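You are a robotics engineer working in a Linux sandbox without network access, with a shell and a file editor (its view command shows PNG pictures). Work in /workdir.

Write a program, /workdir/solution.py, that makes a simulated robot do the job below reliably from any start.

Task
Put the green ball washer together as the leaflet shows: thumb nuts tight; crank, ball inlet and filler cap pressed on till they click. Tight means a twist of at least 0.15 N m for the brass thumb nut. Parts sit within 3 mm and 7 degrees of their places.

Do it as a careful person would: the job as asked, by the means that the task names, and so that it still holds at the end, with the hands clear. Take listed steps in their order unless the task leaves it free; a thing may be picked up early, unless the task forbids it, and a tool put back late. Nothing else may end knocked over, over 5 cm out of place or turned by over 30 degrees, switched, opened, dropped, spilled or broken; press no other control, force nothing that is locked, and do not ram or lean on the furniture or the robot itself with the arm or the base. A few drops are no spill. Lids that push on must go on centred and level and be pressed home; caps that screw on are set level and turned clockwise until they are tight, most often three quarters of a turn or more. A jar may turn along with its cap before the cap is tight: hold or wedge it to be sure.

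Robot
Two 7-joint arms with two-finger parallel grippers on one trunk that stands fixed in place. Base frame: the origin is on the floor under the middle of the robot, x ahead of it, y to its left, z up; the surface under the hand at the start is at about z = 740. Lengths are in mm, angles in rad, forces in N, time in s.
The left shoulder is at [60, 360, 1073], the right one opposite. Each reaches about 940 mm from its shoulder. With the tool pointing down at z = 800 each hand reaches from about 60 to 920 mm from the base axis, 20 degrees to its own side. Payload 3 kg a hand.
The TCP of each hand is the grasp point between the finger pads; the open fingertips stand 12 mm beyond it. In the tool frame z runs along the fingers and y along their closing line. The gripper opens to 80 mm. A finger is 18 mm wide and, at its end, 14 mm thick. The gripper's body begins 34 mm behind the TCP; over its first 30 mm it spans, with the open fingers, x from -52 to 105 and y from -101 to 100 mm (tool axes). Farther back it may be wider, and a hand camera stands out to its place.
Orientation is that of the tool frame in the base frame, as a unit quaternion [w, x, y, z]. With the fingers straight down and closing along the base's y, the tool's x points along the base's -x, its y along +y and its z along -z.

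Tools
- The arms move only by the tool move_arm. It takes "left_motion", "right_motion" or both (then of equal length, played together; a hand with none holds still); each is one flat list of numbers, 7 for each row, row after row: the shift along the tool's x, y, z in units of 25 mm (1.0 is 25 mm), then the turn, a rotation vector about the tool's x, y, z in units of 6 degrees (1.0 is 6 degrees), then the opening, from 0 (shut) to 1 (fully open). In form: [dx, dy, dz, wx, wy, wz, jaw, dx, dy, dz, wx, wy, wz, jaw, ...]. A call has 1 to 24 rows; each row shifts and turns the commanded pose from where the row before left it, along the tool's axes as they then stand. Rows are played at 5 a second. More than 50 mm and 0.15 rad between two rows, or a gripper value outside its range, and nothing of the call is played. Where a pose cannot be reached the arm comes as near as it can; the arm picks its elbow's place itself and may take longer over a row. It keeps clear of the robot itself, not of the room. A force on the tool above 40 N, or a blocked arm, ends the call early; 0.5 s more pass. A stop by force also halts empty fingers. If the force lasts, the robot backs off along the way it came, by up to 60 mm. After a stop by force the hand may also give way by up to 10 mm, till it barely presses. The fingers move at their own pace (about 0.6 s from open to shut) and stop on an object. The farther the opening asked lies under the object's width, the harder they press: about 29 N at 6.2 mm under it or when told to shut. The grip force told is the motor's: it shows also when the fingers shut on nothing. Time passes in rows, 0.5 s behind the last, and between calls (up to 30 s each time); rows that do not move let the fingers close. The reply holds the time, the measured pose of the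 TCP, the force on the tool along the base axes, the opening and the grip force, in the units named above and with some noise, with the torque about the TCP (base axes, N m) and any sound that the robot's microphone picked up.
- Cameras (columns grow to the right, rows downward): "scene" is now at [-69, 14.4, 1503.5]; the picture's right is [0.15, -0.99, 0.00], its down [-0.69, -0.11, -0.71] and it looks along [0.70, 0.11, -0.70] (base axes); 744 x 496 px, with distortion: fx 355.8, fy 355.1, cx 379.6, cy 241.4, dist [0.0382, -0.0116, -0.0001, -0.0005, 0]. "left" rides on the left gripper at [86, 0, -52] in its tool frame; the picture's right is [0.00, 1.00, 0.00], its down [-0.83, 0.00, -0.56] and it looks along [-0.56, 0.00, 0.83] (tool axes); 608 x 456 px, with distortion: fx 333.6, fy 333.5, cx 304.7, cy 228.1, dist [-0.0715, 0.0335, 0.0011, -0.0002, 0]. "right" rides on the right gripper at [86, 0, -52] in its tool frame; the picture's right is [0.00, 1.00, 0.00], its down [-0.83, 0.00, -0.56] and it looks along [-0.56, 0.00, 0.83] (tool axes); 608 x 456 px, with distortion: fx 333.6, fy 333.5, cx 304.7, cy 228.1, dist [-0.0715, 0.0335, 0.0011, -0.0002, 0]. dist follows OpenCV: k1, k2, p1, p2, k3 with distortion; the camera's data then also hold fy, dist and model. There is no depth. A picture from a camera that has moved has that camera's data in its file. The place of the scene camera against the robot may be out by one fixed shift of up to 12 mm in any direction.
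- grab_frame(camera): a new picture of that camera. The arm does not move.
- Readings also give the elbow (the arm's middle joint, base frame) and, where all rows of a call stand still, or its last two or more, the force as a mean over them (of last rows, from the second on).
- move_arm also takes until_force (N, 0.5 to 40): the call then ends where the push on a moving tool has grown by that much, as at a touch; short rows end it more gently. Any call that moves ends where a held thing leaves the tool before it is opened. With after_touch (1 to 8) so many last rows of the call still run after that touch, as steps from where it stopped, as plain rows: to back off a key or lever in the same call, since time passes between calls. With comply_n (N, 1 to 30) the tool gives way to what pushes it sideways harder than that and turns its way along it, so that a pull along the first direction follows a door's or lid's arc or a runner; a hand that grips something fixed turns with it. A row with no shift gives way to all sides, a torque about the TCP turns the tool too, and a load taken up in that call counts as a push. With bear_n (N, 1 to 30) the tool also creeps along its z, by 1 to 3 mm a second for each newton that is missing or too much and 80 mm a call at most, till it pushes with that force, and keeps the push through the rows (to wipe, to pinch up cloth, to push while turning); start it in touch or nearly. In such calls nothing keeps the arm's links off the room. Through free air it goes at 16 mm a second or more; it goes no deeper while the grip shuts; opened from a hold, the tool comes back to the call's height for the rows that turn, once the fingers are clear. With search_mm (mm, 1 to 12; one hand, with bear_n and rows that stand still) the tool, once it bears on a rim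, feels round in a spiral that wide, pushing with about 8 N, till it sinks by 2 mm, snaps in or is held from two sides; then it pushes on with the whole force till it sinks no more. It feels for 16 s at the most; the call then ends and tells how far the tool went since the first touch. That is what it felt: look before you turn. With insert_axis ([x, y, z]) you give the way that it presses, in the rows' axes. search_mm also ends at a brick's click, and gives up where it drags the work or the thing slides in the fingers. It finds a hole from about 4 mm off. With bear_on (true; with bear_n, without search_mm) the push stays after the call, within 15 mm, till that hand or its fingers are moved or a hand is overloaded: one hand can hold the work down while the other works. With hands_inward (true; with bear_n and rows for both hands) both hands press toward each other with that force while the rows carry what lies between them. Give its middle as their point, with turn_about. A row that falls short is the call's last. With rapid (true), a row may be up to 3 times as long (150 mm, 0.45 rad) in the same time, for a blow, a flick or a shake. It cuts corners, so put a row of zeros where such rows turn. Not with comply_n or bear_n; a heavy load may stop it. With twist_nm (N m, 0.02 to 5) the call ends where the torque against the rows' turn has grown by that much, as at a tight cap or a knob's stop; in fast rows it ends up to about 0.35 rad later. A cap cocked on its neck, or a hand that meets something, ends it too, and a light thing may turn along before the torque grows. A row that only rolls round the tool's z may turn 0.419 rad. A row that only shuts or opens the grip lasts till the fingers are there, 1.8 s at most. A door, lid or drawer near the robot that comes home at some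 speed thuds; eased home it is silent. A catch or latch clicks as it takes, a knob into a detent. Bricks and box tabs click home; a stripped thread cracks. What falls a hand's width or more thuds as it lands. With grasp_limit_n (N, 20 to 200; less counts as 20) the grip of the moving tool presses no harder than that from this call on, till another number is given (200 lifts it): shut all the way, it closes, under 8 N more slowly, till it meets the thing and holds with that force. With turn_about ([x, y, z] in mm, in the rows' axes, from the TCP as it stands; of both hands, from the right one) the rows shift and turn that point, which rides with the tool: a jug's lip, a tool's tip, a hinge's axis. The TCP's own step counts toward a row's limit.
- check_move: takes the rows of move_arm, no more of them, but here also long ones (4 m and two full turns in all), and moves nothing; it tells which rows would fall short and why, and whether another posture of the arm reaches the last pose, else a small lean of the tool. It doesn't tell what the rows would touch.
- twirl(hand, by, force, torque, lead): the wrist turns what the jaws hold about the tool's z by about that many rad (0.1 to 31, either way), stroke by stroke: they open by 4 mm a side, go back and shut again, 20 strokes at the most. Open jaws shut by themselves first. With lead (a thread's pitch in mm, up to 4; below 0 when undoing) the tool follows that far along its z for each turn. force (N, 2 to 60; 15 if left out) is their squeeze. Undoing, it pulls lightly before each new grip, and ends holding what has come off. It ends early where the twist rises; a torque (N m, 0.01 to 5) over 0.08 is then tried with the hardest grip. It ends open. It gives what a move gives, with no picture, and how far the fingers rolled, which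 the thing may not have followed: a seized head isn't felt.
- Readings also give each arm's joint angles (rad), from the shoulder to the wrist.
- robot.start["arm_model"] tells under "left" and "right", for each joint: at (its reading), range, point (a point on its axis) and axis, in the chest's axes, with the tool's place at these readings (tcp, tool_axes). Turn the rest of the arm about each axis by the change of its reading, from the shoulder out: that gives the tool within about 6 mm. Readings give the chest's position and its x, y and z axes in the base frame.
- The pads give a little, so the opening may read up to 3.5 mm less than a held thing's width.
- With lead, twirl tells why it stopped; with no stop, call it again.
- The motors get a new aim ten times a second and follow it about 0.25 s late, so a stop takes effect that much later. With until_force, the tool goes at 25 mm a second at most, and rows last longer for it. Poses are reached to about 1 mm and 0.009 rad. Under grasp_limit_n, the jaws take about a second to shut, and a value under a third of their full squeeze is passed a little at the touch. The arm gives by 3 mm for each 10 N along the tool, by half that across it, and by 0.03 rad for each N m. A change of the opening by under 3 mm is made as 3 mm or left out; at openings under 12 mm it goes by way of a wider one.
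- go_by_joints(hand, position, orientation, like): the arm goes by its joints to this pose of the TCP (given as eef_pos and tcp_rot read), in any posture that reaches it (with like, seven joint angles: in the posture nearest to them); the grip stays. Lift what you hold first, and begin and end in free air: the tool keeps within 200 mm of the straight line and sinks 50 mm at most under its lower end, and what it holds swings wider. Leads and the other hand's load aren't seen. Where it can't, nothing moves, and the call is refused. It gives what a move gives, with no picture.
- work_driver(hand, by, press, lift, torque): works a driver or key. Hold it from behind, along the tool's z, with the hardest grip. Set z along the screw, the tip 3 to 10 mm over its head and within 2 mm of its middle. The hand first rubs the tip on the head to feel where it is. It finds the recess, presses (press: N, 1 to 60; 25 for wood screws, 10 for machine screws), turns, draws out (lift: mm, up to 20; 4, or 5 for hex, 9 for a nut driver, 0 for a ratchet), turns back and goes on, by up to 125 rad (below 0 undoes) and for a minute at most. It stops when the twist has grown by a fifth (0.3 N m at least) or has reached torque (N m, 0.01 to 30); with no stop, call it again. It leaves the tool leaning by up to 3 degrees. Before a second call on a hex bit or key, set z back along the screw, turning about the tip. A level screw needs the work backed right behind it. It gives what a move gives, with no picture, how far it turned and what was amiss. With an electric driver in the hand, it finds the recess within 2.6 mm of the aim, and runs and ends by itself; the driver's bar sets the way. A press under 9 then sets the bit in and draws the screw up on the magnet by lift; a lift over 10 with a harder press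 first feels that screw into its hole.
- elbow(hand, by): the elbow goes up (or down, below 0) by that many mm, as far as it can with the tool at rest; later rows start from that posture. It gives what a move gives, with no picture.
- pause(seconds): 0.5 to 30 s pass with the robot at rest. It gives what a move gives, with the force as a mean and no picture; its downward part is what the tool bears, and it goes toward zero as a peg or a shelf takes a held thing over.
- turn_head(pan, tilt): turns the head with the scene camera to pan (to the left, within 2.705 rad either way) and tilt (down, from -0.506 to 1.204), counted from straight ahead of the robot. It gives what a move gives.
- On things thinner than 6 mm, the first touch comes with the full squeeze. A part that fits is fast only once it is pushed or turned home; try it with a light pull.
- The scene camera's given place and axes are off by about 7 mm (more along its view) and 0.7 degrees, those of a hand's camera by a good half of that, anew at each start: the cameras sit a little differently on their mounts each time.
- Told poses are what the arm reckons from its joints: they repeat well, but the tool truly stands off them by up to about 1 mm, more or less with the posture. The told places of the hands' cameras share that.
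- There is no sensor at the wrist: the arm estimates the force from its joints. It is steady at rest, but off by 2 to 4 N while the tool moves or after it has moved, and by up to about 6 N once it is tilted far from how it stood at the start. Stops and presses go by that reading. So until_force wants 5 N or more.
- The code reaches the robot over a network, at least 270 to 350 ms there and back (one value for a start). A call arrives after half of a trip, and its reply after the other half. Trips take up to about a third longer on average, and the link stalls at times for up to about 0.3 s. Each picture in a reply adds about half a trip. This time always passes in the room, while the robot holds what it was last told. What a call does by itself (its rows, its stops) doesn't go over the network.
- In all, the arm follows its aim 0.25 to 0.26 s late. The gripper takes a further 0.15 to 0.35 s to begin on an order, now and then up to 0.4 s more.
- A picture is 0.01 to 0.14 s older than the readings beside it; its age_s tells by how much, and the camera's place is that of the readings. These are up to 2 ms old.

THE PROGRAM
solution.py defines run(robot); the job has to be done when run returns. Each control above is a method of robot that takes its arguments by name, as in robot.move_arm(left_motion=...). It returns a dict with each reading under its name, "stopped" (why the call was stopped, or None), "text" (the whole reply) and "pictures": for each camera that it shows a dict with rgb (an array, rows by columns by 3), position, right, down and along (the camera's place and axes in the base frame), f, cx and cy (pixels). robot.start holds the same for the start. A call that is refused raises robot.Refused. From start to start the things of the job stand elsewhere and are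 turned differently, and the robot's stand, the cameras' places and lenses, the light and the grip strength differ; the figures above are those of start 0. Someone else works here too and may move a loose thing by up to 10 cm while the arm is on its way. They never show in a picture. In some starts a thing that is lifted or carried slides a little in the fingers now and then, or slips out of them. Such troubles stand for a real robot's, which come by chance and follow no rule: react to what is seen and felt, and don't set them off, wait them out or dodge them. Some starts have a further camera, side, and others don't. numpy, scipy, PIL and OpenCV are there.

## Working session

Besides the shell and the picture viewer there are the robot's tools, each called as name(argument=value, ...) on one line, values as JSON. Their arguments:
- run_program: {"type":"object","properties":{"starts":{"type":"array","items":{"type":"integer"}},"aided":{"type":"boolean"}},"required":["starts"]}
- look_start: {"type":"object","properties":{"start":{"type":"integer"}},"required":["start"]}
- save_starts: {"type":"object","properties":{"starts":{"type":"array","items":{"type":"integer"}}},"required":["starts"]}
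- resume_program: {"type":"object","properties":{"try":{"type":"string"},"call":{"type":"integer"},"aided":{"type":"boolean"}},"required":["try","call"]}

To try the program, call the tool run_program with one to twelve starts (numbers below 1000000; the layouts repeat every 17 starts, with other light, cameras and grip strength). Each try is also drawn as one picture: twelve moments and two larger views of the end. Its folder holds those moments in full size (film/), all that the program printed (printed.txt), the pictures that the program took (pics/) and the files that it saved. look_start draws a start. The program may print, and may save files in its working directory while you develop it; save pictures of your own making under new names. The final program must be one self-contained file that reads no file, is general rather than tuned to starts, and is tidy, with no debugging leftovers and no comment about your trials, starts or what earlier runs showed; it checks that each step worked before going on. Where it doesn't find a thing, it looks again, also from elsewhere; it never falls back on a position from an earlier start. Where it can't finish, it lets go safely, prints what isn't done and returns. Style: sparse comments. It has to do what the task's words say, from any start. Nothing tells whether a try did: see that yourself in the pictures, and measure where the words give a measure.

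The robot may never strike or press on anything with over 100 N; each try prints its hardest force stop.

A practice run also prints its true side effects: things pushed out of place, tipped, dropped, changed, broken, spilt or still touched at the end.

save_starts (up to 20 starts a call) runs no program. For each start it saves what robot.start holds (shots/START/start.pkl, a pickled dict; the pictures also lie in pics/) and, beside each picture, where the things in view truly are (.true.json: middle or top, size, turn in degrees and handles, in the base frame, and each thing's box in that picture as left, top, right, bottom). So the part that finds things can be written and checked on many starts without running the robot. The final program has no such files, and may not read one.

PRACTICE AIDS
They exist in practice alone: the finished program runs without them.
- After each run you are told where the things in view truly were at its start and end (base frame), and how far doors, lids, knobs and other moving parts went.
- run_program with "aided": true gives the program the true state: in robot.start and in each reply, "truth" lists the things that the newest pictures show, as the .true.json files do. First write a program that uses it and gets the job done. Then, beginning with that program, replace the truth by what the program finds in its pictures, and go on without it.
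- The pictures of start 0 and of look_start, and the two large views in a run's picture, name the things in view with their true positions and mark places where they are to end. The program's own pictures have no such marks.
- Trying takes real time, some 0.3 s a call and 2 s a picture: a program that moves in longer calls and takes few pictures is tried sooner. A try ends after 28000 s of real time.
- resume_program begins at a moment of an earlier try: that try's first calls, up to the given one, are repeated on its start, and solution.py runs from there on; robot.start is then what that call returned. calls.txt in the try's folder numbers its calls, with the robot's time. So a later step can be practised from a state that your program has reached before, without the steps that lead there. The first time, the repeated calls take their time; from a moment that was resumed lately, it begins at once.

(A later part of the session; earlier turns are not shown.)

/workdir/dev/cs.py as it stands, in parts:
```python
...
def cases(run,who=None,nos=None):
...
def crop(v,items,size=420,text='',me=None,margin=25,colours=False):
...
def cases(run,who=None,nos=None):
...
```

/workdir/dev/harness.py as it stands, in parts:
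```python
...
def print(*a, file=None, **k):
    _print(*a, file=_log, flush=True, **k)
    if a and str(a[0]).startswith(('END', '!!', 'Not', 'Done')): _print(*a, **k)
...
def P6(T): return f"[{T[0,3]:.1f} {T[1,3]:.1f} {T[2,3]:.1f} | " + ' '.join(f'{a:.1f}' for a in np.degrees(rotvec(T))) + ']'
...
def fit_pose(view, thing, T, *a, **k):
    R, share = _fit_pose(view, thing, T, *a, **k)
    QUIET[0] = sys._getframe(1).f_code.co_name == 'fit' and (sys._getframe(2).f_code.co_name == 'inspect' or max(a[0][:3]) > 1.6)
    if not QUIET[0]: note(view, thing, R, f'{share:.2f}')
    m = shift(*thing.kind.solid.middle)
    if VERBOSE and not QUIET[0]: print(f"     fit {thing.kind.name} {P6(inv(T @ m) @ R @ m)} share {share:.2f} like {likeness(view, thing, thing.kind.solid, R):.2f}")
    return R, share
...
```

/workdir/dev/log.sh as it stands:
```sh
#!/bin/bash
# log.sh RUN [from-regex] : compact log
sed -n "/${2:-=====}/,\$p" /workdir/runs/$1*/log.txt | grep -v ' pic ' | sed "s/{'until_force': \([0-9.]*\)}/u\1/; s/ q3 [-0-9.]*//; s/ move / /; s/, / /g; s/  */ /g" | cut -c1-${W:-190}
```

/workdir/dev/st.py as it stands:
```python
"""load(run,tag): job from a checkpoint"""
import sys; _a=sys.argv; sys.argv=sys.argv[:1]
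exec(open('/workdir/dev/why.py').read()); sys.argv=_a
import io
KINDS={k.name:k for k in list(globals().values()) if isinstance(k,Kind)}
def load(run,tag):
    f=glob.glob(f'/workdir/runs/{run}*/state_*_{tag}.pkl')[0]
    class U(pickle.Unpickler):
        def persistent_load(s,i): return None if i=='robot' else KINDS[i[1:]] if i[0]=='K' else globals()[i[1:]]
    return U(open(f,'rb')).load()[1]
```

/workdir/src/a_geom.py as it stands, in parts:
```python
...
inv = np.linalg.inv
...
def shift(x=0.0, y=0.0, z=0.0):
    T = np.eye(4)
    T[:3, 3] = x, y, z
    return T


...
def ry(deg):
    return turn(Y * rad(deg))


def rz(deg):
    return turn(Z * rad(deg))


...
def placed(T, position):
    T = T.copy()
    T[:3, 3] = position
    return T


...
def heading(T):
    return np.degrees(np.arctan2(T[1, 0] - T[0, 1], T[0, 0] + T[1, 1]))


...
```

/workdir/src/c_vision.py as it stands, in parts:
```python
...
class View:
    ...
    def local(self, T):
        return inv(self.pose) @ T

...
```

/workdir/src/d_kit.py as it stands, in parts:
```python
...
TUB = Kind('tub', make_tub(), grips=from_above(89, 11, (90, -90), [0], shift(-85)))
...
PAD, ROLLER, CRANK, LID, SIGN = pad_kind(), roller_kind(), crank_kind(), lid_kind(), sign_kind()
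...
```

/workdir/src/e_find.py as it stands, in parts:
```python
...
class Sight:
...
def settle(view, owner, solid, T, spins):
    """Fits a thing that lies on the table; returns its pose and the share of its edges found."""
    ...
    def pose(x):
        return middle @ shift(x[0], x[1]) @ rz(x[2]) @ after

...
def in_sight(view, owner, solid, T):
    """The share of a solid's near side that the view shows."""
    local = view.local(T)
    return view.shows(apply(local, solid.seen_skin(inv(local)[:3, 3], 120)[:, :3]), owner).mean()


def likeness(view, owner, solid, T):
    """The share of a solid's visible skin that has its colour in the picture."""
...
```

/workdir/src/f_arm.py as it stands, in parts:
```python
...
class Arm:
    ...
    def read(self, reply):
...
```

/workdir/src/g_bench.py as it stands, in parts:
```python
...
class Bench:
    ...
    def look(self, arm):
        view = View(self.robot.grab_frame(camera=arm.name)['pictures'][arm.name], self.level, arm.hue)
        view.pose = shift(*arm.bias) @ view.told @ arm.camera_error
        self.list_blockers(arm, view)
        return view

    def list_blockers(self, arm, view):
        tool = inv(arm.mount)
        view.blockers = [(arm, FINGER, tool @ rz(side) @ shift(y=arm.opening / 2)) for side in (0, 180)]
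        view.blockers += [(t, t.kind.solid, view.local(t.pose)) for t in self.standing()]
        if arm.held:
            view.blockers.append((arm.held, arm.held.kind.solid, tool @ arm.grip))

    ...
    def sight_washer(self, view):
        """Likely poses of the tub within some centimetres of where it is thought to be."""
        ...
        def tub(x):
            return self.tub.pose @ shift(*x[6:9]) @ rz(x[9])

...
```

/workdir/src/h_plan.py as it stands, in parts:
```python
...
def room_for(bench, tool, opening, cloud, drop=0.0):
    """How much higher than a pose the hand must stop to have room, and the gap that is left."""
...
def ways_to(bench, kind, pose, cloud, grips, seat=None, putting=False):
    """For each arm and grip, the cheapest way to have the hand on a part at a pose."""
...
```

View /workdir/v/a.png

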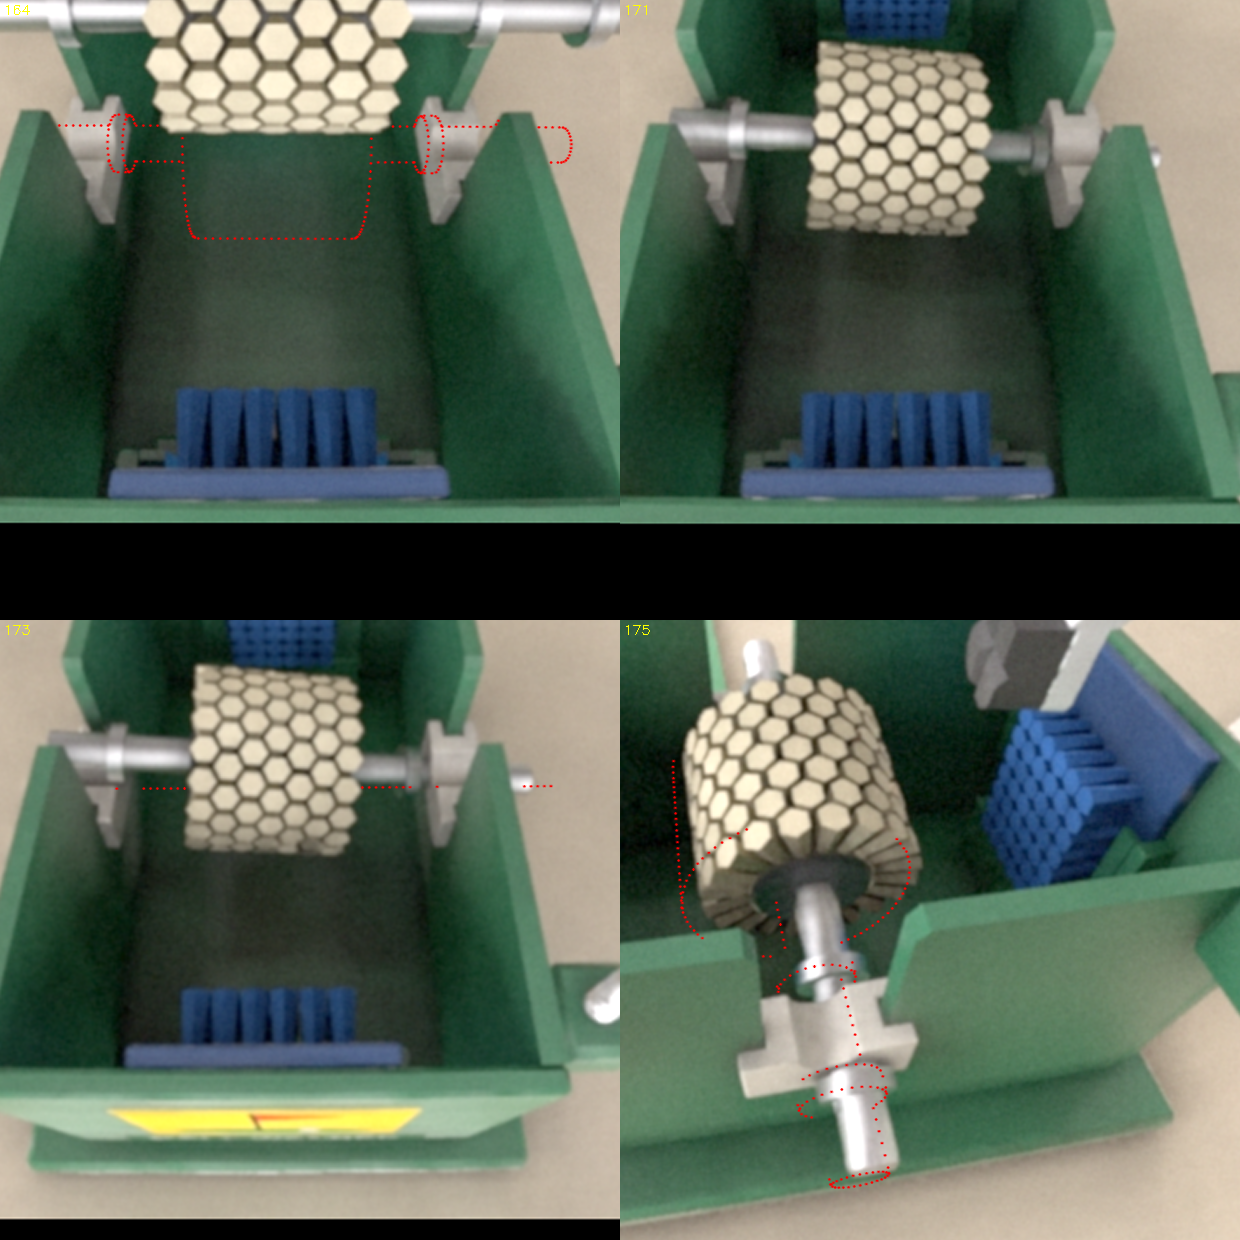

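```bash
cd /workdir; cat src/h_plan.py; cat src/f_arm.py
```

```text
# ---------------------------------------------------------------- planning

REGRIP = 14.0    # what setting a part down on the way costs, in the units of Chain.solve

# A way to have a hand on a part: its cost, the part's pose at rest, the tool's pose, and whether that is in the seat.
Way = namedtuple('Way', 'cost pose tool seated')
Plan = namedtuple('Plan', 'cost thing arm grip start stop')


def room_for(bench, tool, opening, cloud, drop=0.0):
    """How much higher than a pose the hand must stop to have room, and the gap that is left."""
    hand = bare_hand(round(opening))
    for rise in np.arange(0, drop + 1, 2.0):
        gap = hand.clearance(shift(z=rise) @ tool, cloud, bench.level - 2, 12)
        if gap > 2.2 and (gap > 3.5 or rise > drop - 2):
            return rise, min(gap, *(hand.clearance(shift(z=rise + up) @ tool, cloud, bench.level, 12) for up in (15, 40)))
    return 0.0, 0.0


def leaning(solid, pose, tool):
    """The tool's pose with the part on one edge, so that the tool stands a little straighter and the part still settles right."""
    middle = shift(*apply(pose, solid.middle))
    lean = middle @ turn(rad(9) * unit(np.cross(Z, tool[:3, 2]))) @ inv(middle)
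    return shift(z=apply(pose, solid.corners)[:, 2].min() - apply(lean @ pose, solid.corners)[:, 2].min()) @ lean @ tool


def ways_to(bench, kind, pose, cloud, grips, seat=None, putting=False):
    """For each arm and grip, the cheapest way to have the hand on a part at a pose."""
    cloud = cloud[np.linalg.norm(cloud[:, :2] - pose[:2, 3], axis=1) < 350]
    options = []
    for part in [pose @ T for T in (seat.turns if seat else kind.alike)]:
        for grip in grips:
            tool = part @ grip.pose
            if tool[2, 2] < -0.5 and abs(tool[2, 1]) < 0.2 and (not grip.skewed or part[2, :3] @ grip.up > 0.99):
                options.append((grip, Way(grip.cost / 2, part, tool, seat is not None)))
                if putting and tool[2, 2] > -0.76 and not grip.skewed:
                    options.append((grip, Way(grip.cost / 2 + 3, part, leaning(kind.solid, part, tool), False)))
    ways, rooms = {}, {}
    arms = bench.arms[1:] if seat and kind is CRANK else bench.arms
    for arm in arms if options else ():
        q, costs = arm.chain.solve([shift(z=up) @ way.tool for _, way in options for up in (0, 90)])
        q, costs = q.reshape(-1, 2, 7), costs.reshape(-1, 2).max(1)
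        for k in np.argsort(costs):
            grip, way = options[k]
            known = ways[arm, grip].cost if (arm, grip) in ways else np.inf
            costs[k] += 5 * sum(distance(T, way.tool) < 20 and angle(T, way.tool) < 25 for T in bench.blind)
            if way.cost + costs[k] < known:
                if k not in rooms:
                    rooms[k] = room_for(bench, way.tool, grip.width + (6 if seat else 12), cloud, seat.drop if seat else 0)
                rise, gap = rooms[k]
                cost = way.cost + costs[k] + 0.4 * rise + 0.5 * max(0, 8 - gap) + bench.shunned[arm, grip]
                if gap > 2 and cost < known:
                    wrist = arm.chain.clearance(q[k], cloud - rise * Z)
                    cost += 0.4 * max(0, 28 - wrist)
                    if wrist > 10 and cost < known:
                        ways[arm, grip] = way._replace(cost=cost)
    return ways


def open_places(bench, cloud, toward, room):
    """Places among the parts, where there is surely table, with room from a cloud; the most open and handy first."""
    ground = np.array(bench.ground)
    grid = np.stack(np.meshgrid(*(np.arange(a, b, 20) for a, b in zip(ground.min(0), ground.max(0)))), -1).reshape(-1, 2)
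    grid = grid[Delaunay(ground).find_simplex(grid) >= 0]
    low, high = (cKDTree(points[:, :2]).query(grid)[0] for points in (cloud, cloud[cloud[:, 2] > bench.level + 45]))
    merit = np.minimum(low, 70) + np.minimum(high, 110) - 0.25 * np.linalg.norm(grid - toward[:2], axis=1) - 0.2 * grid[:, 0]
    return [np.r_[grid[k], bench.level] for k in np.argsort(-merit) if low[k] > room]


def free_spots(bench, thing, cloud, toward, count=5):
    spots = []
    for place in open_places(bench, cloud, toward, min(thing.kind.solid.radius, 35) + 18):
        if len(spots) < count and bench.on_table(place, -30) and all(np.linalg.norm(place[:2] - other) > 70 for other in spots):
            spots.append(place[:2])
    return spots


def stopovers(bench, thing, toward, stands):
    """Poses in which a part could be set down on the way."""
    kind, cloud = thing.kind, bench.cloud(thing)
    if bench.place is not None:
        cloud = np.r_[cloud, apply(bench.place, TUB.solid.cloud)]
    others = cKDTree(cloud)
    poses = [shift(x, y, bench.level) @ rz(yaw) @ shift(*-apply(stand.pose, kind.solid.middle)[:2]) @ stand.pose
             for x, y in free_spots(bench, thing, cloud, toward)
             for stand in stands if stand.rest is None for yaw in kind.headings(stand.pose, 45)]
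    return [pose for pose in poses if others.query(apply(pose, kind.solid.cloud[::4]))[0].min() > 18]


def cheapest(thing, here, onward):
    plans = [Plan(way.cost + onward[key].cost, thing, *key, way, onward[key]) for key, way in here.items() if key in onward]
    return min(plans, key=lambda plan: plan.cost, default=Plan(np.inf, *[None] * 5))


def by_stopovers(bench, thing, there, toward, thorough):
    """The first carry of the cheapest way to a seat on which a part is set down and taken anew."""
    kind, cloud, onward = thing.kind, bench.cloud(thing), dict(there)
    here = ways_to(bench, kind, thing.pose, cloud, [*kind.grips, *kind.spare, *kind.skewed])
    grips = [grip for _, grip in [*there, *sorted(here, key=lambda key: here[key].cost)[:40]]]
    grips = list(dict.fromkeys(grips + [grip for grip in [*kind.grips, *kind.spare] if thorough]))
    poses = stopovers(bench, thing, toward, kind.stands if thorough else kind.stands[:1]) if here else []
    stops = [ways_to(bench, kind, pose, cloud, grips, putting=True) for pose in poses]
    for ways in stops * 3:
        flat = {key: way for key, way in ways.items() if np.allclose(way.tool, way.pose @ key[1].pose)}
        rest = REGRIP + cheapest(thing, flat, onward).cost
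        for key, way in ways.items():
            if way.cost + rest < (onward[key].cost if key in onward else np.inf):
                onward[key] = way._replace(cost=way.cost + rest)
    return cheapest(thing, here, onward)


def plan_for(bench, seat):
    """The next carry on the best way from the table to a seat, or None."""
    kind, goal = seat.kind, bench.tub.pose @ seat.pose
    strays = [thing for thing in bench.loose(kind) if thing is seat.thing or bench.on_lid(thing.middle, 0)]
    things = strays or bench.loose(kind)
    there = ways_to(bench, kind, goal, bench.cloud(*strays), kind.grips, seat)
    plans = [cheapest(thing, ways_to(bench, kind, thing.pose, bench.cloud(thing), kind.grips), there) for thing in things]
    for thorough, enough in ((False, 2 * REGRIP), (True, 1000)):
        if min(plan.cost for plan in plans) > enough:
            plans += [by_stopovers(bench, thing, there, goal[:3, 3], thorough) for thing in things]
    plan = min(plans, key=lambda plan: plan.cost)
    return plan if plan.thing else None


def passes(points, step, others):
    """Whether points can be slid by a step without meeting the others."""
    gaps = [others.query(points + part * step, distance_upper_bound=10)[0].min() for part in np.linspace(0, 1, 12)]
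    return min(gaps[1:]) > min(6, gaps[0] - 1)


def way_out(bench, thing):
    """For a part that no hand can grip: an arm, the pose of its shut fingers on the part, and the step to drag it by."""
    cloud, body = bench.cloud(thing), apply(thing.pose, thing.kind.solid.cloud)
    top, others = body[body[:, 2] > body[:, 2].max() - 1].mean(0), cKDTree(cloud)
    tips = np.array(list(product((-9.5, 9.5), (-12, 12), [12])))
    turns = [rz(yaw) @ rx(roll) @ ry(tilt) @ DOWN for yaw in range(0, 360, 20) for roll in spread(36, 12) for tilt in spread(60, 12)]
    tools = [placed(T, top - np.average(p, 0, np.exp(p[:, 2].min() - p[:, 2]))) for T in turns for p in [apply(T, tips)]]
    tools = [tool for tool in tools if tool[2, 2] < -0.5 and room_for(bench, tool, 0, cloud)[1] > 2]
    ways = [(cost + 10 * tool[2, 2], arm, tool, q) for arm in bench.arms if tools
            for tool, q, cost in zip(tools, *arm.chain.solve(tools)) if cost < np.inf and arm.chain.clearance(q, cloud) > 12]
    ways.sort(key=lambda way: way[0])
    for place in open_places(bench, cloud, top, 15):
        step = (place - top) * (1, 1, 0)
        if 30 < np.linalg.norm(step) < 160 and passes(body, step, others):
            for _, arm, tool, start in ways[:30]:
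                path = [shift(*part * step) @ tool for part in np.linspace(1, 0, 8, endpoint=False)]
                if all(room_for(bench, T, 0, cloud)[1] > 2 for T in path):
                    q, costs = arm.chain.solve(path + [shift(z=70) @ tool])
                    if costs.max() < np.inf and np.abs(q - start).max() < 1.2 and arm.chain.clearance(q, cloud) > 12:
                        return arm, tool, step
    return None


def slides_freely(bench, place):
    """Whether the washer can be dragged to a place without meeting anything or leaving the table."""
    points = np.concatenate([apply(t.pose, t.kind.solid.cloud) for t in bench.assembly()])
    others, step = cKDTree(bench.cloud(*bench.assembly())), (place - bench.tub.pose)[:3, 3]
    return passes(points, step, others) and place[0, 3] > np.min(bench.ground, 0)[0] + 55


def better_place(bench, seat):
    """A place for the washer from which it does not bar the way to a part, or None."""
    if bench.place is None:
        bench.place = bench.tub.pose
    for ahead in (-45, -95, 45):
        place = bench.place @ shift(ahead)
        if distance(place, bench.tub.pose) > 15 and slides_freely(bench, place):
            step = shift(*(place - bench.tub.pose)[:3, 3])
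            bench.move_washer(step)
            plan = plan_for(bench, seat)
            bench.move_washer(inv(step))
            if plan:
                return place
    return None


def swing_of(bench, arm, tool, nut):
    """How far, either way from now, the hand can go round a nut, given the tool's pose for each angle."""
    turns = spread(240, 10)
    poses = [tool(turned) for turned in turns]
    q, cost = arm.chain.solve(poses)
    cloud, ends = bench.cloud(nut), []
    for step in (1, -1):
        k = len(turns) // 2
        while (0 <= k + step < len(turns) and np.isfinite(cost[k + step]) and np.abs(q[k + step] - q[k]).max() < 0.4
               and bare_hand(30).clearance(poses[k + step], cloud, bench.level) > 1.5
               and arm.chain.clearance(q[k + step], cloud) > 18):
            k += step
        ends.append(turns[k])
    extra = max(0, ends[0] - ends[1] - 240) / 2
    return max(0, ends[0] - extra), min(0, ends[1] + extra)
# ---------------------------------------------------------------- arms

WRIST_BALL = 52.0


class Trouble(Exception):
    """A step did not work out."""


class Stuck(Exception):
    """The job cannot go on."""


class Chain:
    """The joints of one arm."""

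    def __init__(self, model, chest, side):
        self.side = side
        self.rest, self.limits = np.array(model['at']), np.array(model['range'])
        self.limits[3, 0] = 0.48
        self.points = apply(chest, np.array(model['point']))
        self.axes = unit(np.array(model['axis']) @ chest[:3, :3].T)
        self.tool = chest @ pose_of(model['tcp'], np.transpose(model['tool_axes']))

    def frames(self, q):
        turns = Rotation.from_rotvec(((q - self.rest)[..., None] * self.axes).reshape(-1, 3)).as_matrix().reshape(-1, 7, 3, 3)
        R, t, points, axes = np.tile(np.eye(3), (len(q), 1, 1)), np.zeros((len(q), 3)), [], []
        for i in range(7):
            points.append(R @ self.points[i] + t)
            axes.append(R @ self.axes[i])
            R = R @ turns[:, i]
            t = points[-1] - R @ self.points[i]
        return R @ self.tool[:3, :3], R @ self.tool[:3, 3] + t, np.stack(points, 1), np.stack(axes, 1)

    def pose(self, q):
        R, t, _, _ = self.frames(q[None])
        return pose_of(t[0], R[0])

    def clearance(self, q, cloud):
        """The least gap, in some postures, between a cloud and the balls that enclose the wrist and the near forearm."""
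        R, tool, points, axes = self.frames(np.reshape(q, (-1, 7)))
        along, knuckle, forearm, inner = R[..., 2], points[:, 5], self.side * axes[:, 4], -self.side * axes[:, 5]
        spine = [tool - 247 * along, tool - 157 * along, tool - 207 * along, knuckle - 8 * inner, knuckle + 85 * inner,
                 knuckle + 170 * forearm + 20 * inner, knuckle + 260 * forearm]
        centres = np.concatenate([np.linspace(a, b, 5) for a, b in zip(spine, spine[1:])]).reshape(-1, 3)
        high = cloud[cloud[:, 2] > centres[:, 2].min() - WRIST_BALL - 30]
        return cdist(high, centres).min(initial=np.inf) - WRIST_BALL

    def solve(self, goals):
        """Joint angles, elbow up, for each tool pose, and a cost that is infinite where it is out of reach."""
        goals = np.reshape(goals, (-1, 4, 4))
        q = np.tile([0, 0.4, 0, 1.5, 0, 1.2, 0.0], (len(goals), 1))
        away = goals[:, :3, 3] - self.points[0]
        q[:, 0] = np.arctan2(away[:, 1], away[:, 0]) * self.axes[0, 2]
        R, _, _, axes = self.frames(q)
        q[:, 6] = np.arctan2((np.cross(R[..., 0], goals[:, :3, 0]) * axes[:, 6]).sum(1), (R[..., 0] * goals[:, :3, 0]).sum(1))
        free = [0, 1, 3, 4, 5, 6]
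        for _ in range(22):
            R, p, points, axes = self.frames(q)
            miss = np.c_[(goals[:, :3, 3] - p) / 300, Rotation.from_matrix(goals[:, :3, :3] @ R.transpose(0, 2, 1)).as_rotvec()]
            J = np.concatenate([np.cross(axes, p[:, None] - points) / 300, axes], 2)[:, free]
            step = np.linalg.solve(J @ J.transpose(0, 2, 1) + 1e-3 * np.eye(6), J @ miss[..., None])[..., 0]
            q[:, free] += step / np.maximum(1, np.abs(step).max(1, keepdims=True) / 0.4)
            q[:, :6] = np.clip(q[:, :6], *self.limits[:6].T)
        q[:, 6] = (q[:, 6] - self.limits[6].mean() + np.pi) % (2 * np.pi) + self.limits[6].mean() - np.pi
        room = np.minimum(q - self.limits[:, 0], self.limits[:, 1] - q).min(1)
        cost = 40 * np.maximum(0, 0.5 - room) + 2 * np.abs(q[:, 4]) + 0.8 * np.abs(q[:, 6])
        return q, np.where((np.linalg.norm(miss, axis=1) < 0.003) & (room > 0.12), cost, np.inf)

    def turnings(self, start, goal):
        """Ways to turn the hand from one pose to another: straight, as the joints would, or by way of pointing down."""
        def halfway(poses):
            return self.pose(self.solve(poses)[0].mean(0))

        plumb = [placed(rz(heading(T @ DOWN)) @ DOWN, T[:3, 3]) for T in (start, goal)]
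        return [[start, goal], [start, halfway([start, goal]), goal], [start, plumb[0], halfway(plumb), plumb[1], goal]]


def waypoints(track, heights, turns):
    """Poses along a track over the table, going from one height to another and evenly through some orientations."""
    marks = np.cumsum(np.r_[0, np.linalg.norm(np.diff(track, axis=0), axis=1) + 1e-6])
    marks, poses = marks / marks[-1], []
    for part in np.union1d(marks, np.linspace(0, 1, len(turns))):
        k = min(int(part * (len(turns) - 1)), len(turns) - 2)
        place = [*(np.interp(part, marks, values) for values in track.T), np.interp(part, (0, 1), heights)]
        poses.append(placed(between(turns[k], turns[k + 1], part * (len(turns) - 1) - k), place))
    return poses


def line(start, goal, speed, turn_rate=38.0):
    """Poses along a straight move, one for each fifth of a second."""
    count = max(1, int(np.ceil(5 * max(distance(start, goal) / speed, angle(start, goal) / turn_rate))))
    steps = np.r_[0.35, 0.7, np.ones(count - 2), 0.7, 0.35] if speed > 40 and count > 1 else np.ones(count)
    return [between(start, goal, part) for part in np.cumsum(steps) / steps.sum()]


class Arm:
    """One arm: what it reads, where its camera sits and what it holds."""

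    def __init__(self, robot, name):
        self.robot, self.name = robot, name
        start = robot.start
        self.side = 1 if name == 'left' else -1
        chest = pose_of(start['chest position'], np.transpose(start['chest axes']))
        self.chain = Chain(start['arm_model'][name], chest, self.side)
        self.read(start)
        self.aim, self.jaw = self.pose, 80.0
        self.mount, self.camera_error = inv(self.pose) @ View(start['pictures'][name]).told, np.eye(4)
        self.bias, self.hue = np.zeros(3), None
        self.held = self.grip = self.width = self.least = self.origin = self.first_look = None
        self.parked = self.clicked = False

    def read(self, reply):
        w, *xyz = reply[self.name + '_tcp_rot']
        self.pose = pose_of(reply[self.name + '_eef_pos'], Rotation.from_quat([*xyz, w]).as_matrix())
        self.force = np.array(reply[self.name + '_wrist_force'])
        self.moment = np.array(reply[self.name + '_moment'])  #dbg
        self.opening = reply[self.name + '_opening']
        self.joints = np.array(reply[self.name + '_joint angles'])
        if re.search('heard:.*(snap|click)', reply['text']):
            self.clicked = True
        return reply

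    def lost_grip(self):
        return self.opening < self.least

    @property
    def hand(self):
        return Hand(max(self.jaw, self.opening), self.held and (self.held.kind.solid, self.grip))

    def play(self, poses, touching=False, **how):
        """Runs through poses, one a row, from the pose last aimed at. Returns why it stopped early, or None."""
        for first in range(0, len(poses), 24):
            path = [self.aim, *poses[first:first + 24]]
            steps = [inv(a) @ b for a, b in zip(path, path[1:])]
            rows = [float(v) for step in steps for v in (*step[:3, 3] / 25, *rotvec(step) / rad(6), self.jaw / 80)]
            try:
                stopped = self.read(self.robot.move_arm(**{self.name + '_motion': rows}, **how))['stopped']
            except self.robot.Refused as refusal:
                raise Trouble(f'a move was refused: {refusal}') from None
            if stopped:
                fine = [between(a, b, part) for a, b in zip(path, path[1:]) for part in np.linspace(0, 1, 12)]
                near = min(fine, key=lambda T: distance(T, self.pose) + angle(T, self.pose))
                self.aim = near if 'until_force' in how and distance(near, self.pose) < 3 else self.pose
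            elif not touching and (distance(path[-1], self.pose) > 6 or angle(path[-1], self.pose) > 5):
                self.aim, stopped = self.pose, 'fell short'
            else:
                self.aim = between(path[-1], self.pose, 0 if touching else 0.4)
            if self.held and ('left the tool' in str(stopped) or self.lost_grip()):
                self.opening = 0.0
                raise Trouble(f'the {self.held.kind.name} slipped out of the fingers')
            if stopped:
                return stopped
        return None

    def move(self, goal, speed=120.0, **how):
        return self.play(line(self.aim, goal, speed), **how)

    def feel(self, goal, force=12.0, speed=25.0):
        """Moves slowly till a touch; returns how far from the goal it ended."""
        self.move(goal, speed, touching=True, until_force=force)
        return distance(self.pose, goal)

    def search(self, way, width):
        """Feels round on a rim for the hole."""
        self.play([self.aim] * 3, True, bear_n=6, search_mm=width, insert_axis=[float(v) for v in way @ self.aim[:3, :3]])
        self.aim = self.pose

    def rise(self, height):
        clear = shift(z=min(height, 20)) @ self.aim
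        self.play(line(self.aim, clear, 30) + line(clear, shift(z=height) @ self.aim, 80))

    def wrist_passes(self, cloud, depth):
        """Whether the wrist stays clear when the hand sinks that far, if need be with the elbow raised."""
        if self.chain.clearance(self.joints, cloud + depth * Z) < 8:
            self.read(self.robot.elbow(hand=self.name, by=200))
        return self.chain.clearance(self.joints, cloud + depth * Z) > 3

    def swing(self, goal):
        """Goes to a pose by the joints, into the usual posture; tells whether a way was found."""
        x, y, z, w = Rotation.from_matrix(goal[:3, :3]).as_quat().tolist()
        try:
            self.read(self.robot.go_by_joints(hand=self.name, position=goal[:3, 3].tolist(), orientation=[w, x, y, z],
                                              like=self.chain.solve(goal)[0][0].tolist()))
        except self.robot.Refused:
            return False
        self.aim = self.pose
        return True

    def set_jaw(self, opening):
        if opening != self.jaw:
            self.jaw = float(np.clip(opening, 0, 80))
            self.play([self.aim], touching=True)

    def line_up(self, goal, way):
        """Comes to a goal from one side till the reading is in line with it, since the arm sticks in tiny moves."""
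        aim = goal
        for _ in range(4):
            back = shift(*5 * way) @ aim
            self.play(line(self.aim, back, 25) + line(back, aim, 25), touching=True)
            miss = np.cross(way, np.cross((goal - self.pose)[:3, 3], way))
            if np.linalg.norm(miss) < 0.35:
                break
            aim = shift(*0.7 * miss) @ aim
```

```bash
cd /workdir; export OMP_NUM_THREADS=1 OPENBLAS_NUM_THREADS=1; cat > /tmp/v1.py <<'E'
exec(open('/workdir/dev/cs.py').read())
ims=[]
for st,no,who,job,arm,seat in cases('039_start159',None,[158,162,166]):
    b=job.bench; v=b.look(arm)
    t=[t for t in b.things if t.kind is ROLLER][0]
    base=t.pose if t.state!='held' else arm.pose@arm.grip
    for T in (base,base@rz(180)):
        if t.state!='held':
            T,share=settle(v,t,ROLLER.solid,T,True)
        else:
            T2,share=fit_pose(v,t,v.local(T),(1.5,.3,1.5,.3,.5,.3)); T=v.pose@T2
        print(no,P6(T),share,likeness(v,t,ROLLER.solid,v.local(T)))
        ims.append(crop(v,[(ROLLER.solid,v.local(T))],size=620,margin=10,text=f'{no} {share:.2f}',me=t)[:400])
cv2.imwrite('/workdir/v/a.png',np.vstack([np.hstack(ims[k:k+2]) for k in (0,2,4)]))
E
python3 /tmp/v1.py
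```

```text
158 [858 -127 773|0 0 -25] 0.5036254623371781 0.9877717391304348
158 [858 -127 773|0 0 155] 0.500281023790145 0.9645776566757494
162 [861 -130 773|0 0 155] 0.588262284160935 0.9237967914438503
162 [861 -130 773|0 0 -25] 0.7418995143640573 0.9675675675675676
166 [858 -127 773|-40 9 150] 0.3173735673835846 0.8098159509202454
166 [858 -127 773|-7 -30 -25] 0.3256567356445322 0.838957055214724
```

View /workdir/v/a.png

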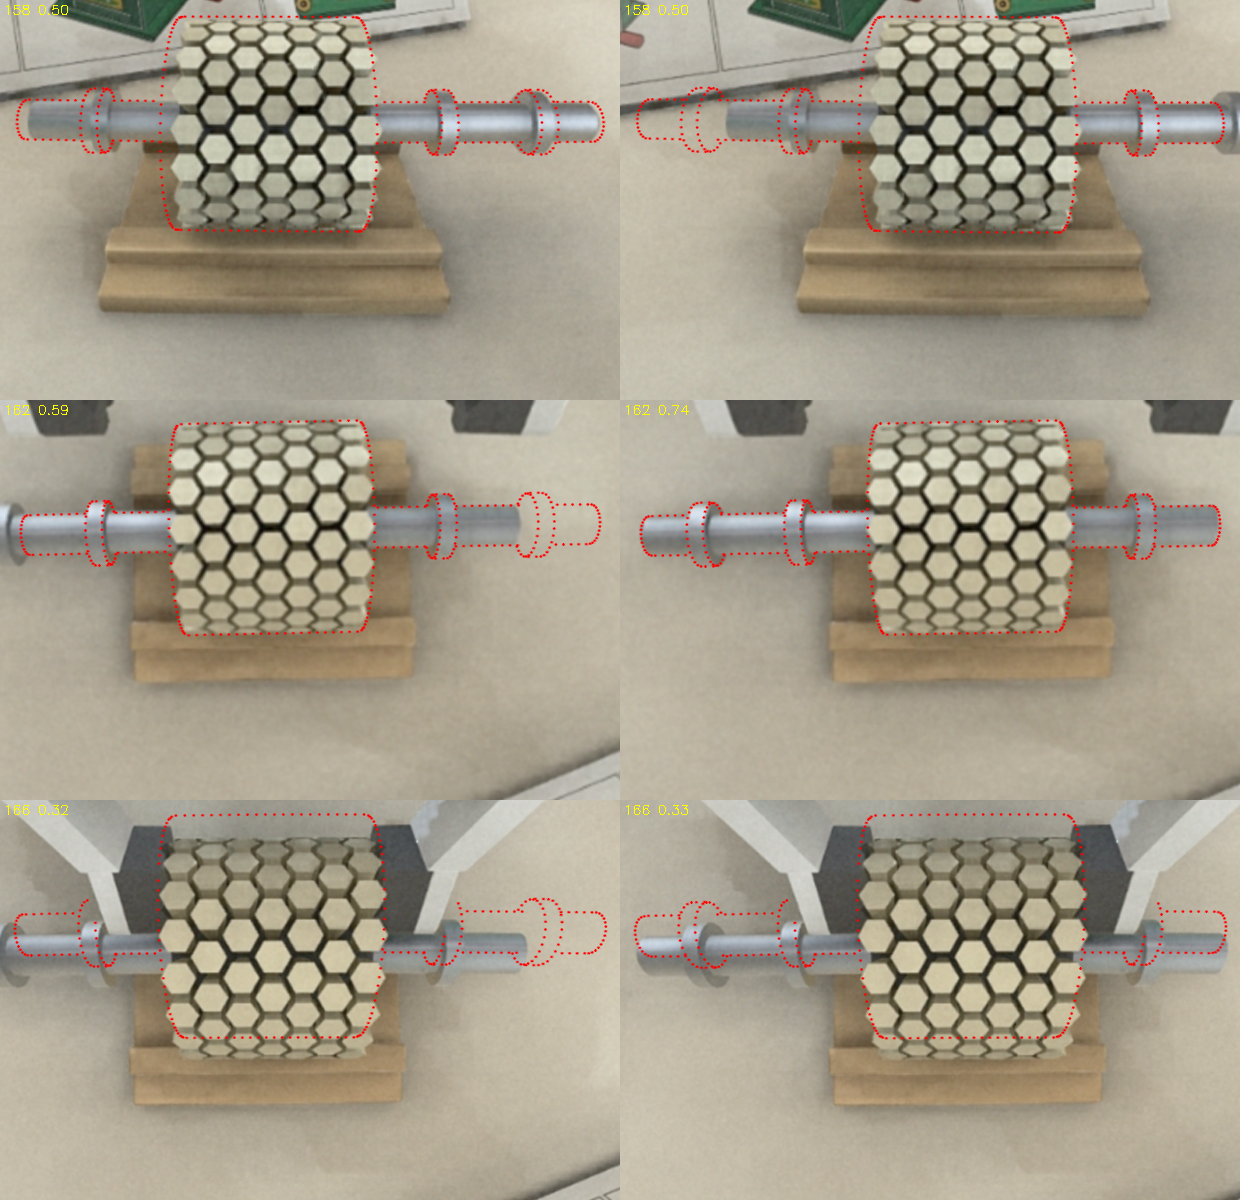

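```bash
cd /workdir; export OMP_NUM_THREADS=1 OPENBLAS_NUM_THREADS=1; cat > /tmp/v1.py <<'E'
exec(open('/workdir/dev/cs.py').read())
for st,no,who,job,arm,seat in cases('039_start163',None,[175]):
    b=job.bench
    t=[t for t in b.things if t.kind is ROLLER][0]
    print(P6(t.pose),P6(inv(b.tub.pose)@t.pose))
    cloud=b.cloud(t)
    for name,pose in (('seen',t.pose),('home',b.tub.pose@shift(z=67.4)),('level',shift(*t.pose[:3,3])@placed(b.tub.pose,(0,0,0)))):
        for op in (50,52,56,60,64):
            print(name,op,[np.round(room_for(b,pose@ry(s)@g.pose,op,cloud),1) for g in ROLLER.grips for s in (0,20)])
    w=ways_to(b,ROLLER,t.pose,cloud,ROLLER.grips); print({(k[0].name,k[1].width):round(v.cost,1) for k,v in w.items()})
E
python3 /tmp/v1.py
python3 - <<'E'
import glob,re,collections
first=collections.defaultdict(list); tries=collections.defaultdict(list)
for d in sorted(glob.glob('/workdir/runs/03[3-9]_start*')):
    seat=None;n=0;arm=False
    try: L=open(d+'/log.txt').read().split('\n')
    except: continue
    for l in L:
        if l.startswith('====='):
            if seat: tries[seat].append((n,d[-12:]))
            seat=l[6:];n=0
        if l.startswith('PLAN'): arm=True
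        m=re.match(r'\s+fit (.*?) \[.*share ([\d.]+) like ([\d.]+)',l)
        if m and arm: first[m[1]].append((round(float(m[2])+float(m[3]),2),d[-12:])); arm=False
        if l.strip().startswith('rise '): n+=1
for k,v in first.items():
    v.sort(); print(k,len(v),[x[0] for x in v[:6]],v[len(v)//2][0],v[0][1],v[1][1])
for k,v in tries.items():
    v.sort(reverse=True); print(k,v[:3])
E
```

```text
[721 52 812|5 0 -1] [1 2 71|5 0 -1]
seen 50 [array([0. , 3.8]), array([0., 0.]), array([0. , 3.8]), array([0., 0.])]
seen 52 [array([0., 3.]), array([0., 0.]), array([0., 3.]), array([0., 0.])]
seen 56 [array([0., 0.]), array([0., 0.]), array([0., 0.]), array([0., 0.])]
seen 60 [array([0., 0.]), array([0., 0.]), array([0., 0.]), array([0., 0.])]
seen 64 [array([0., 0.]), array([0., 0.]), array([0., 0.]), array([0., 0.])]
home 50 [array([0. , 4.3]), array([0., 0.]), array([0. , 4.3]), array([0., 0.])]
home 52 [array([0. , 3.4]), array([0., 0.]), array([0. , 3.4]), array([0., 0.])]
home 56 [array([0., 0.]), array([0., 0.]), array([0., 0.]), array([0., 0.])]
home 60 [array([0., 0.]), array([0., 0.]), array([0., 0.]), array([0., 0.])]
home 64 [array([0., 0.]), array([0., 0.]), array([0., 0.]), array([0., 0.])]
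level 50 [array([0. , 2.7]), array([0., 0.]), array([0. , 2.7]), array([0., 0.])]
level 52 [array([0., 0.]), array([0., 0.]), array([0., 0.]), array([0., 0.])]
level 56 [array([0., 0.]), array([0., 0.]), array([0., 0.]), array([0., 0.])]
level 60 [array([0., 0.]), array([0., 0.]), array([0., 0.]), array([0., 0.])]
level 64 [array([0., 0.]), array([0., 0.]), array([0., 0.]), array([0., 0.])]
{}
brush pad 98 [0.88, 1.41, 1.42, 1.44, 1.46, 1.47] 1.85 033_start132 033_start147
lower bearing 86 [0.0, 1.44, 1.59, 1.63, 1.63, 1.65] 1.76 038_start206 033_start150
roller 46 [1.13, 1.29, 1.3, 1.39, 1.4, 1.4] 1.67 039_start159 039_start167
sign 38 [1.01, 1.31, 1.36, 1.4, 1.44, 1.47] 1.64 033_start144 033_start141
upper bearing 62 [1.53, 1.56, 1.56, 1.58, 1.65, 1.66] 1.75 039_start169 034_start151
crank 52 [1.14, 1.24, 1.26, 1.27, 1.27, 1.29] 1.45 038_start210 039_start159
lid 28 [1.19, 1.22, 1.43, 1.45, 1.46, 1.5] 1.59 038_start213 038_start213
thumb nut 97 [1.14, 1.18, 1.21, 1.26, 1.3, 1.34] 1.66 034_start138 034_start138
filler cap 28 [1.4, 1.42, 1.42, 1.45, 1.46, 1.46] 1.6 039_start164 034_start138
ball inlet 29 [1.36, 1.41, 1.45, 1.51, 1.54, 1.54] 1.62 038_start213 038_start213
far brush pad [(2, '033_start147'), (1, '039_start170'), (1, '039_start169')]
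near brush pad [(1, '039_start170'), (1, '039_start169'), (1, '039_start168')]
right lower bearing [(1, '039_start170'), (1, '039_start169'), (1, '039_start168')]
left lower bearing [(1, '039_start170'), (1, '039_start169'), (1, '039_start168')]
roller [(2, '039_start159'), (2, '033_start137'), (1, '039_start170')]
right upper bearing [(2, '038_start212'), (1, '039_start170'), (1, '039_start169')]
left upper bearing [(1, '039_start170'), (1, '039_start169'), (1, '039_start168')]
crank [(1, '039_start170'), (1, '039_start169'), (1, '039_start168')]
lid [(1, '039_start170'), (1, '039_start169'), (1, '039_start168')]
near right thumb nut [(1, '039_start170'), (1, '039_start169'), (1, '039_start168')]
near left thumb nut [(1, '039_start170'), (1, '039_start169'), (1, '039_start168')]
far left thumb nut [(1, '039_start170'), (1, '039_start169'), (1, '039_start168')]
far right thumb nut [(1, '039_start170'), (1, '039_start169'), (1, '039_start168')]
filler cap [(1, '039_start170'), (1, '039_start169'), (1, '039_start168')]
ball inlet [(1, '039_start170'), (1, '039_start169'), (1, '039_start168')]
```

```bash
cd /workdir; W=170 dev/log.sh 039_start163 '===== roller' | sed -n '60,200p' | grep -v "observe\|spot" | cut -c1-150; cat runs/039_start163/printed.txt | tail -5 | cut -c1-600
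```

```text
 #201 523s l n7 [743.7 293.7 939.1] F[-2.4 0.7 1.3] o80.1 g0.2 
 #203 526s l n8 [775.5 199.6 894.3] F[0.0 0.3 0.0] o80.1 g0.0 
 #205 532s l n8 [590.2 195.2 893.4] F[-1.1 -0.7 -1.8] o80.1 g0.0 
 #207 537s l n11 [679.0 453.2 930.8] F[-0.9 0.3 -1.0] o80.1 g0.0 
 #209 542s l n7 [807.1 371.3 894.8] F[-1.5 0.0 2.5] o80.1 g0.0 
 #211 550s l n9 [577.5 370.0 894.3] F[-3.2 1.6 0.0] o80.1 g0.0 
 #213 556s l n12 [546.0 54.1 894.8] F[-0.7 1.5 0.0] o80.1 g0.0 
Trouble: no roller was found.
 #215 563s l n18 [429.1 470.9 1021.0] F[-3.5 -0.2 -0.9] o80.1 g0.0 
 #216 568s r n20 [687.4 40.3 918.2] F[-2.3 -0.1 1.3] o80.1 g0.1 
 #218 572s r n12 [715.8 24.6 881.3] F[-1.8 1.2 2.4] o80.1 g0.1 
 #220 578s r n21 [712.8 58.4 881.8] F[-1.7 0.5 -0.6] o80.1 g0.1 
 #222 582s r n12 [607.3 -201.9 935.8] F[-0.4 1.9 1.9] o80.1 g0.0 
 #224 587s r n7 [746.7 -191.2 935.0] F[-2.4 -0.3 1.1] o80.1 g0.1 
 #226 590s r n8 [774.7 -97.3 889.6] F[-2.4 0.0 1.5] o80.1 g0.2 
 #228 595s r n8 [592.0 -92.3 890.2] F[-1.8 1.3 2.0] o80.1 g0.0 
 #230 599s r n11 [680.8 -351.6 926.0] F[-1.8 2.2 0.4] o80.1 g0.0 
 #232 603s r n7 [810.2 -269.6 890.2] F[-2.3 0.5 1.9] o80.1 g0.1 
 #234 607s r n9 [580.6 -270.0 889.4] F[-0.6 1.1 0.4] o80.1 g0.0 
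 #236 614s r n12 [548.4 48.6 890.5] F[-1.4 -0.9 0.9] o80.1 g0.1 
 #238 621s r n21 [429.5 -469.5 1020.6] F[-0.8 2.0 1.2] o80.1 g0.1 
 #239 624s l n10 [605.7 303.7 940.7] F[-0.2 0.9 0.4] o80.1 g0.1 
 #241 630s l n7 [744.8 293.3 940.1] F[-2.4 -1.2 0.9] o80.1 g0.2 
 #243 633s l n8 [775.2 199.8 894.7] F[-1.8 -0.8 -0.6] o80.1 g0.0 
 #245 637s l n8 [590.0 194.9 894.2] F[-1.0 2.9 2.2] o80.1 g0.2 
 #247 642s l n11 [679.2 453.9 930.5] F[-2.7 -0.7 -2.5] o80.1 g0.1 
 #249 646s l n7 [808.3 370.1 894.3] F[-2.5 0.1 -1.5] o80.1 g0.0 
 #251 656s l n9 [576.8 370.0 893.3] F[0.0 -0.7 0.8] o80.1 g0.0 
 #253 662s l n12 [546.1 52.6 894.4] F[-2.5 1.7 -0.3] o80.1 g0.0 
!! Stuck no roller was found
 #255 669s l n18 [430.2 470.3 1019.8] F[-2.3 0.6 0.3] o80.1 g0.0 
Not fitted ['roller' 'right upper bearing' 'left upper bearing' 'crank' 'lid' 'near right thumb nut' 'near left thumb nut' 'far left thumb nut' 'far r
END calls 255 robot time 669 real 1272 cpu 134
!! Stuck no roller was found
Not fitted ['roller', 'right upper bearing', 'left upper bearing', 'crank', 'lid', 'near right thumb nut', 'near left thumb nut', 'far left thumb nut', 'far right thumb nut', 'filler cap', 'ball inlet', 'sign'] unsure []
TROUBLES ['the fingers missed the lower bearing', 'the roller does not sit right', 'no roller was found'] {'STOPOVER': 5, 'SEARCHED': 1, 'PUSHED': 1, 'LOST': 2}
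END calls 255 robot time 669 real 1272 cpu 134
```

```bash
cd /workdir; export OMP_NUM_THREADS=1 OPENBLAS_NUM_THREADS=1; cat > /tmp/v1.py <<'E'
exec(open('/workdir/dev/cs.py').read())
for st,no,who,job,arm,seat in cases('039_start163',['observe']):
    if no<175: continue
    b=job.bench; v=b.look(arm)
    if in_sight(v,b.tub,TUB.solid,b.tub.pose)>0.5:
        T=b.sight_washer(v)[0]; b.list_blockers(arm,v)
        T,share=fit_pose(v,b.tub,v.local(T),(4,4,.3,.1,.1,2),(5,3,2,2)); print(no,np.round((v.pose@T)[:3,3],1),round(heading(v.pose@T),1),round(share,2))
E
python3 /tmp/v1.py
```

```text
175 [719.8  50.8 740.8] 0.1 0.69
177 [719.7  50.4 741. ] 0.1 0.74
179 [719.6  50.6 740.5] 0.1 0.75
181 [719.4  50.1 740.6] 0.2 0.81
197 [718.3  49.3 740.7] 0.3 0.78
204 [716.8  48.4 740.4] 0.3 0.64
214 [716.1  47.9 740.6] 0.6 0.76
217 [714.9  48.  740.6] 0.7 0.73
219 [715.2  48.3 740.7] 0.7 0.76
221 [714.8  47.7 740.6] 0.8 0.76
237 [713.9  48.1 740.8] 0.9 0.72
244 [712.7  47.6 740.3] 1.1 0.66
254 [711.8  47.1 740.6] 1.2 0.73
```

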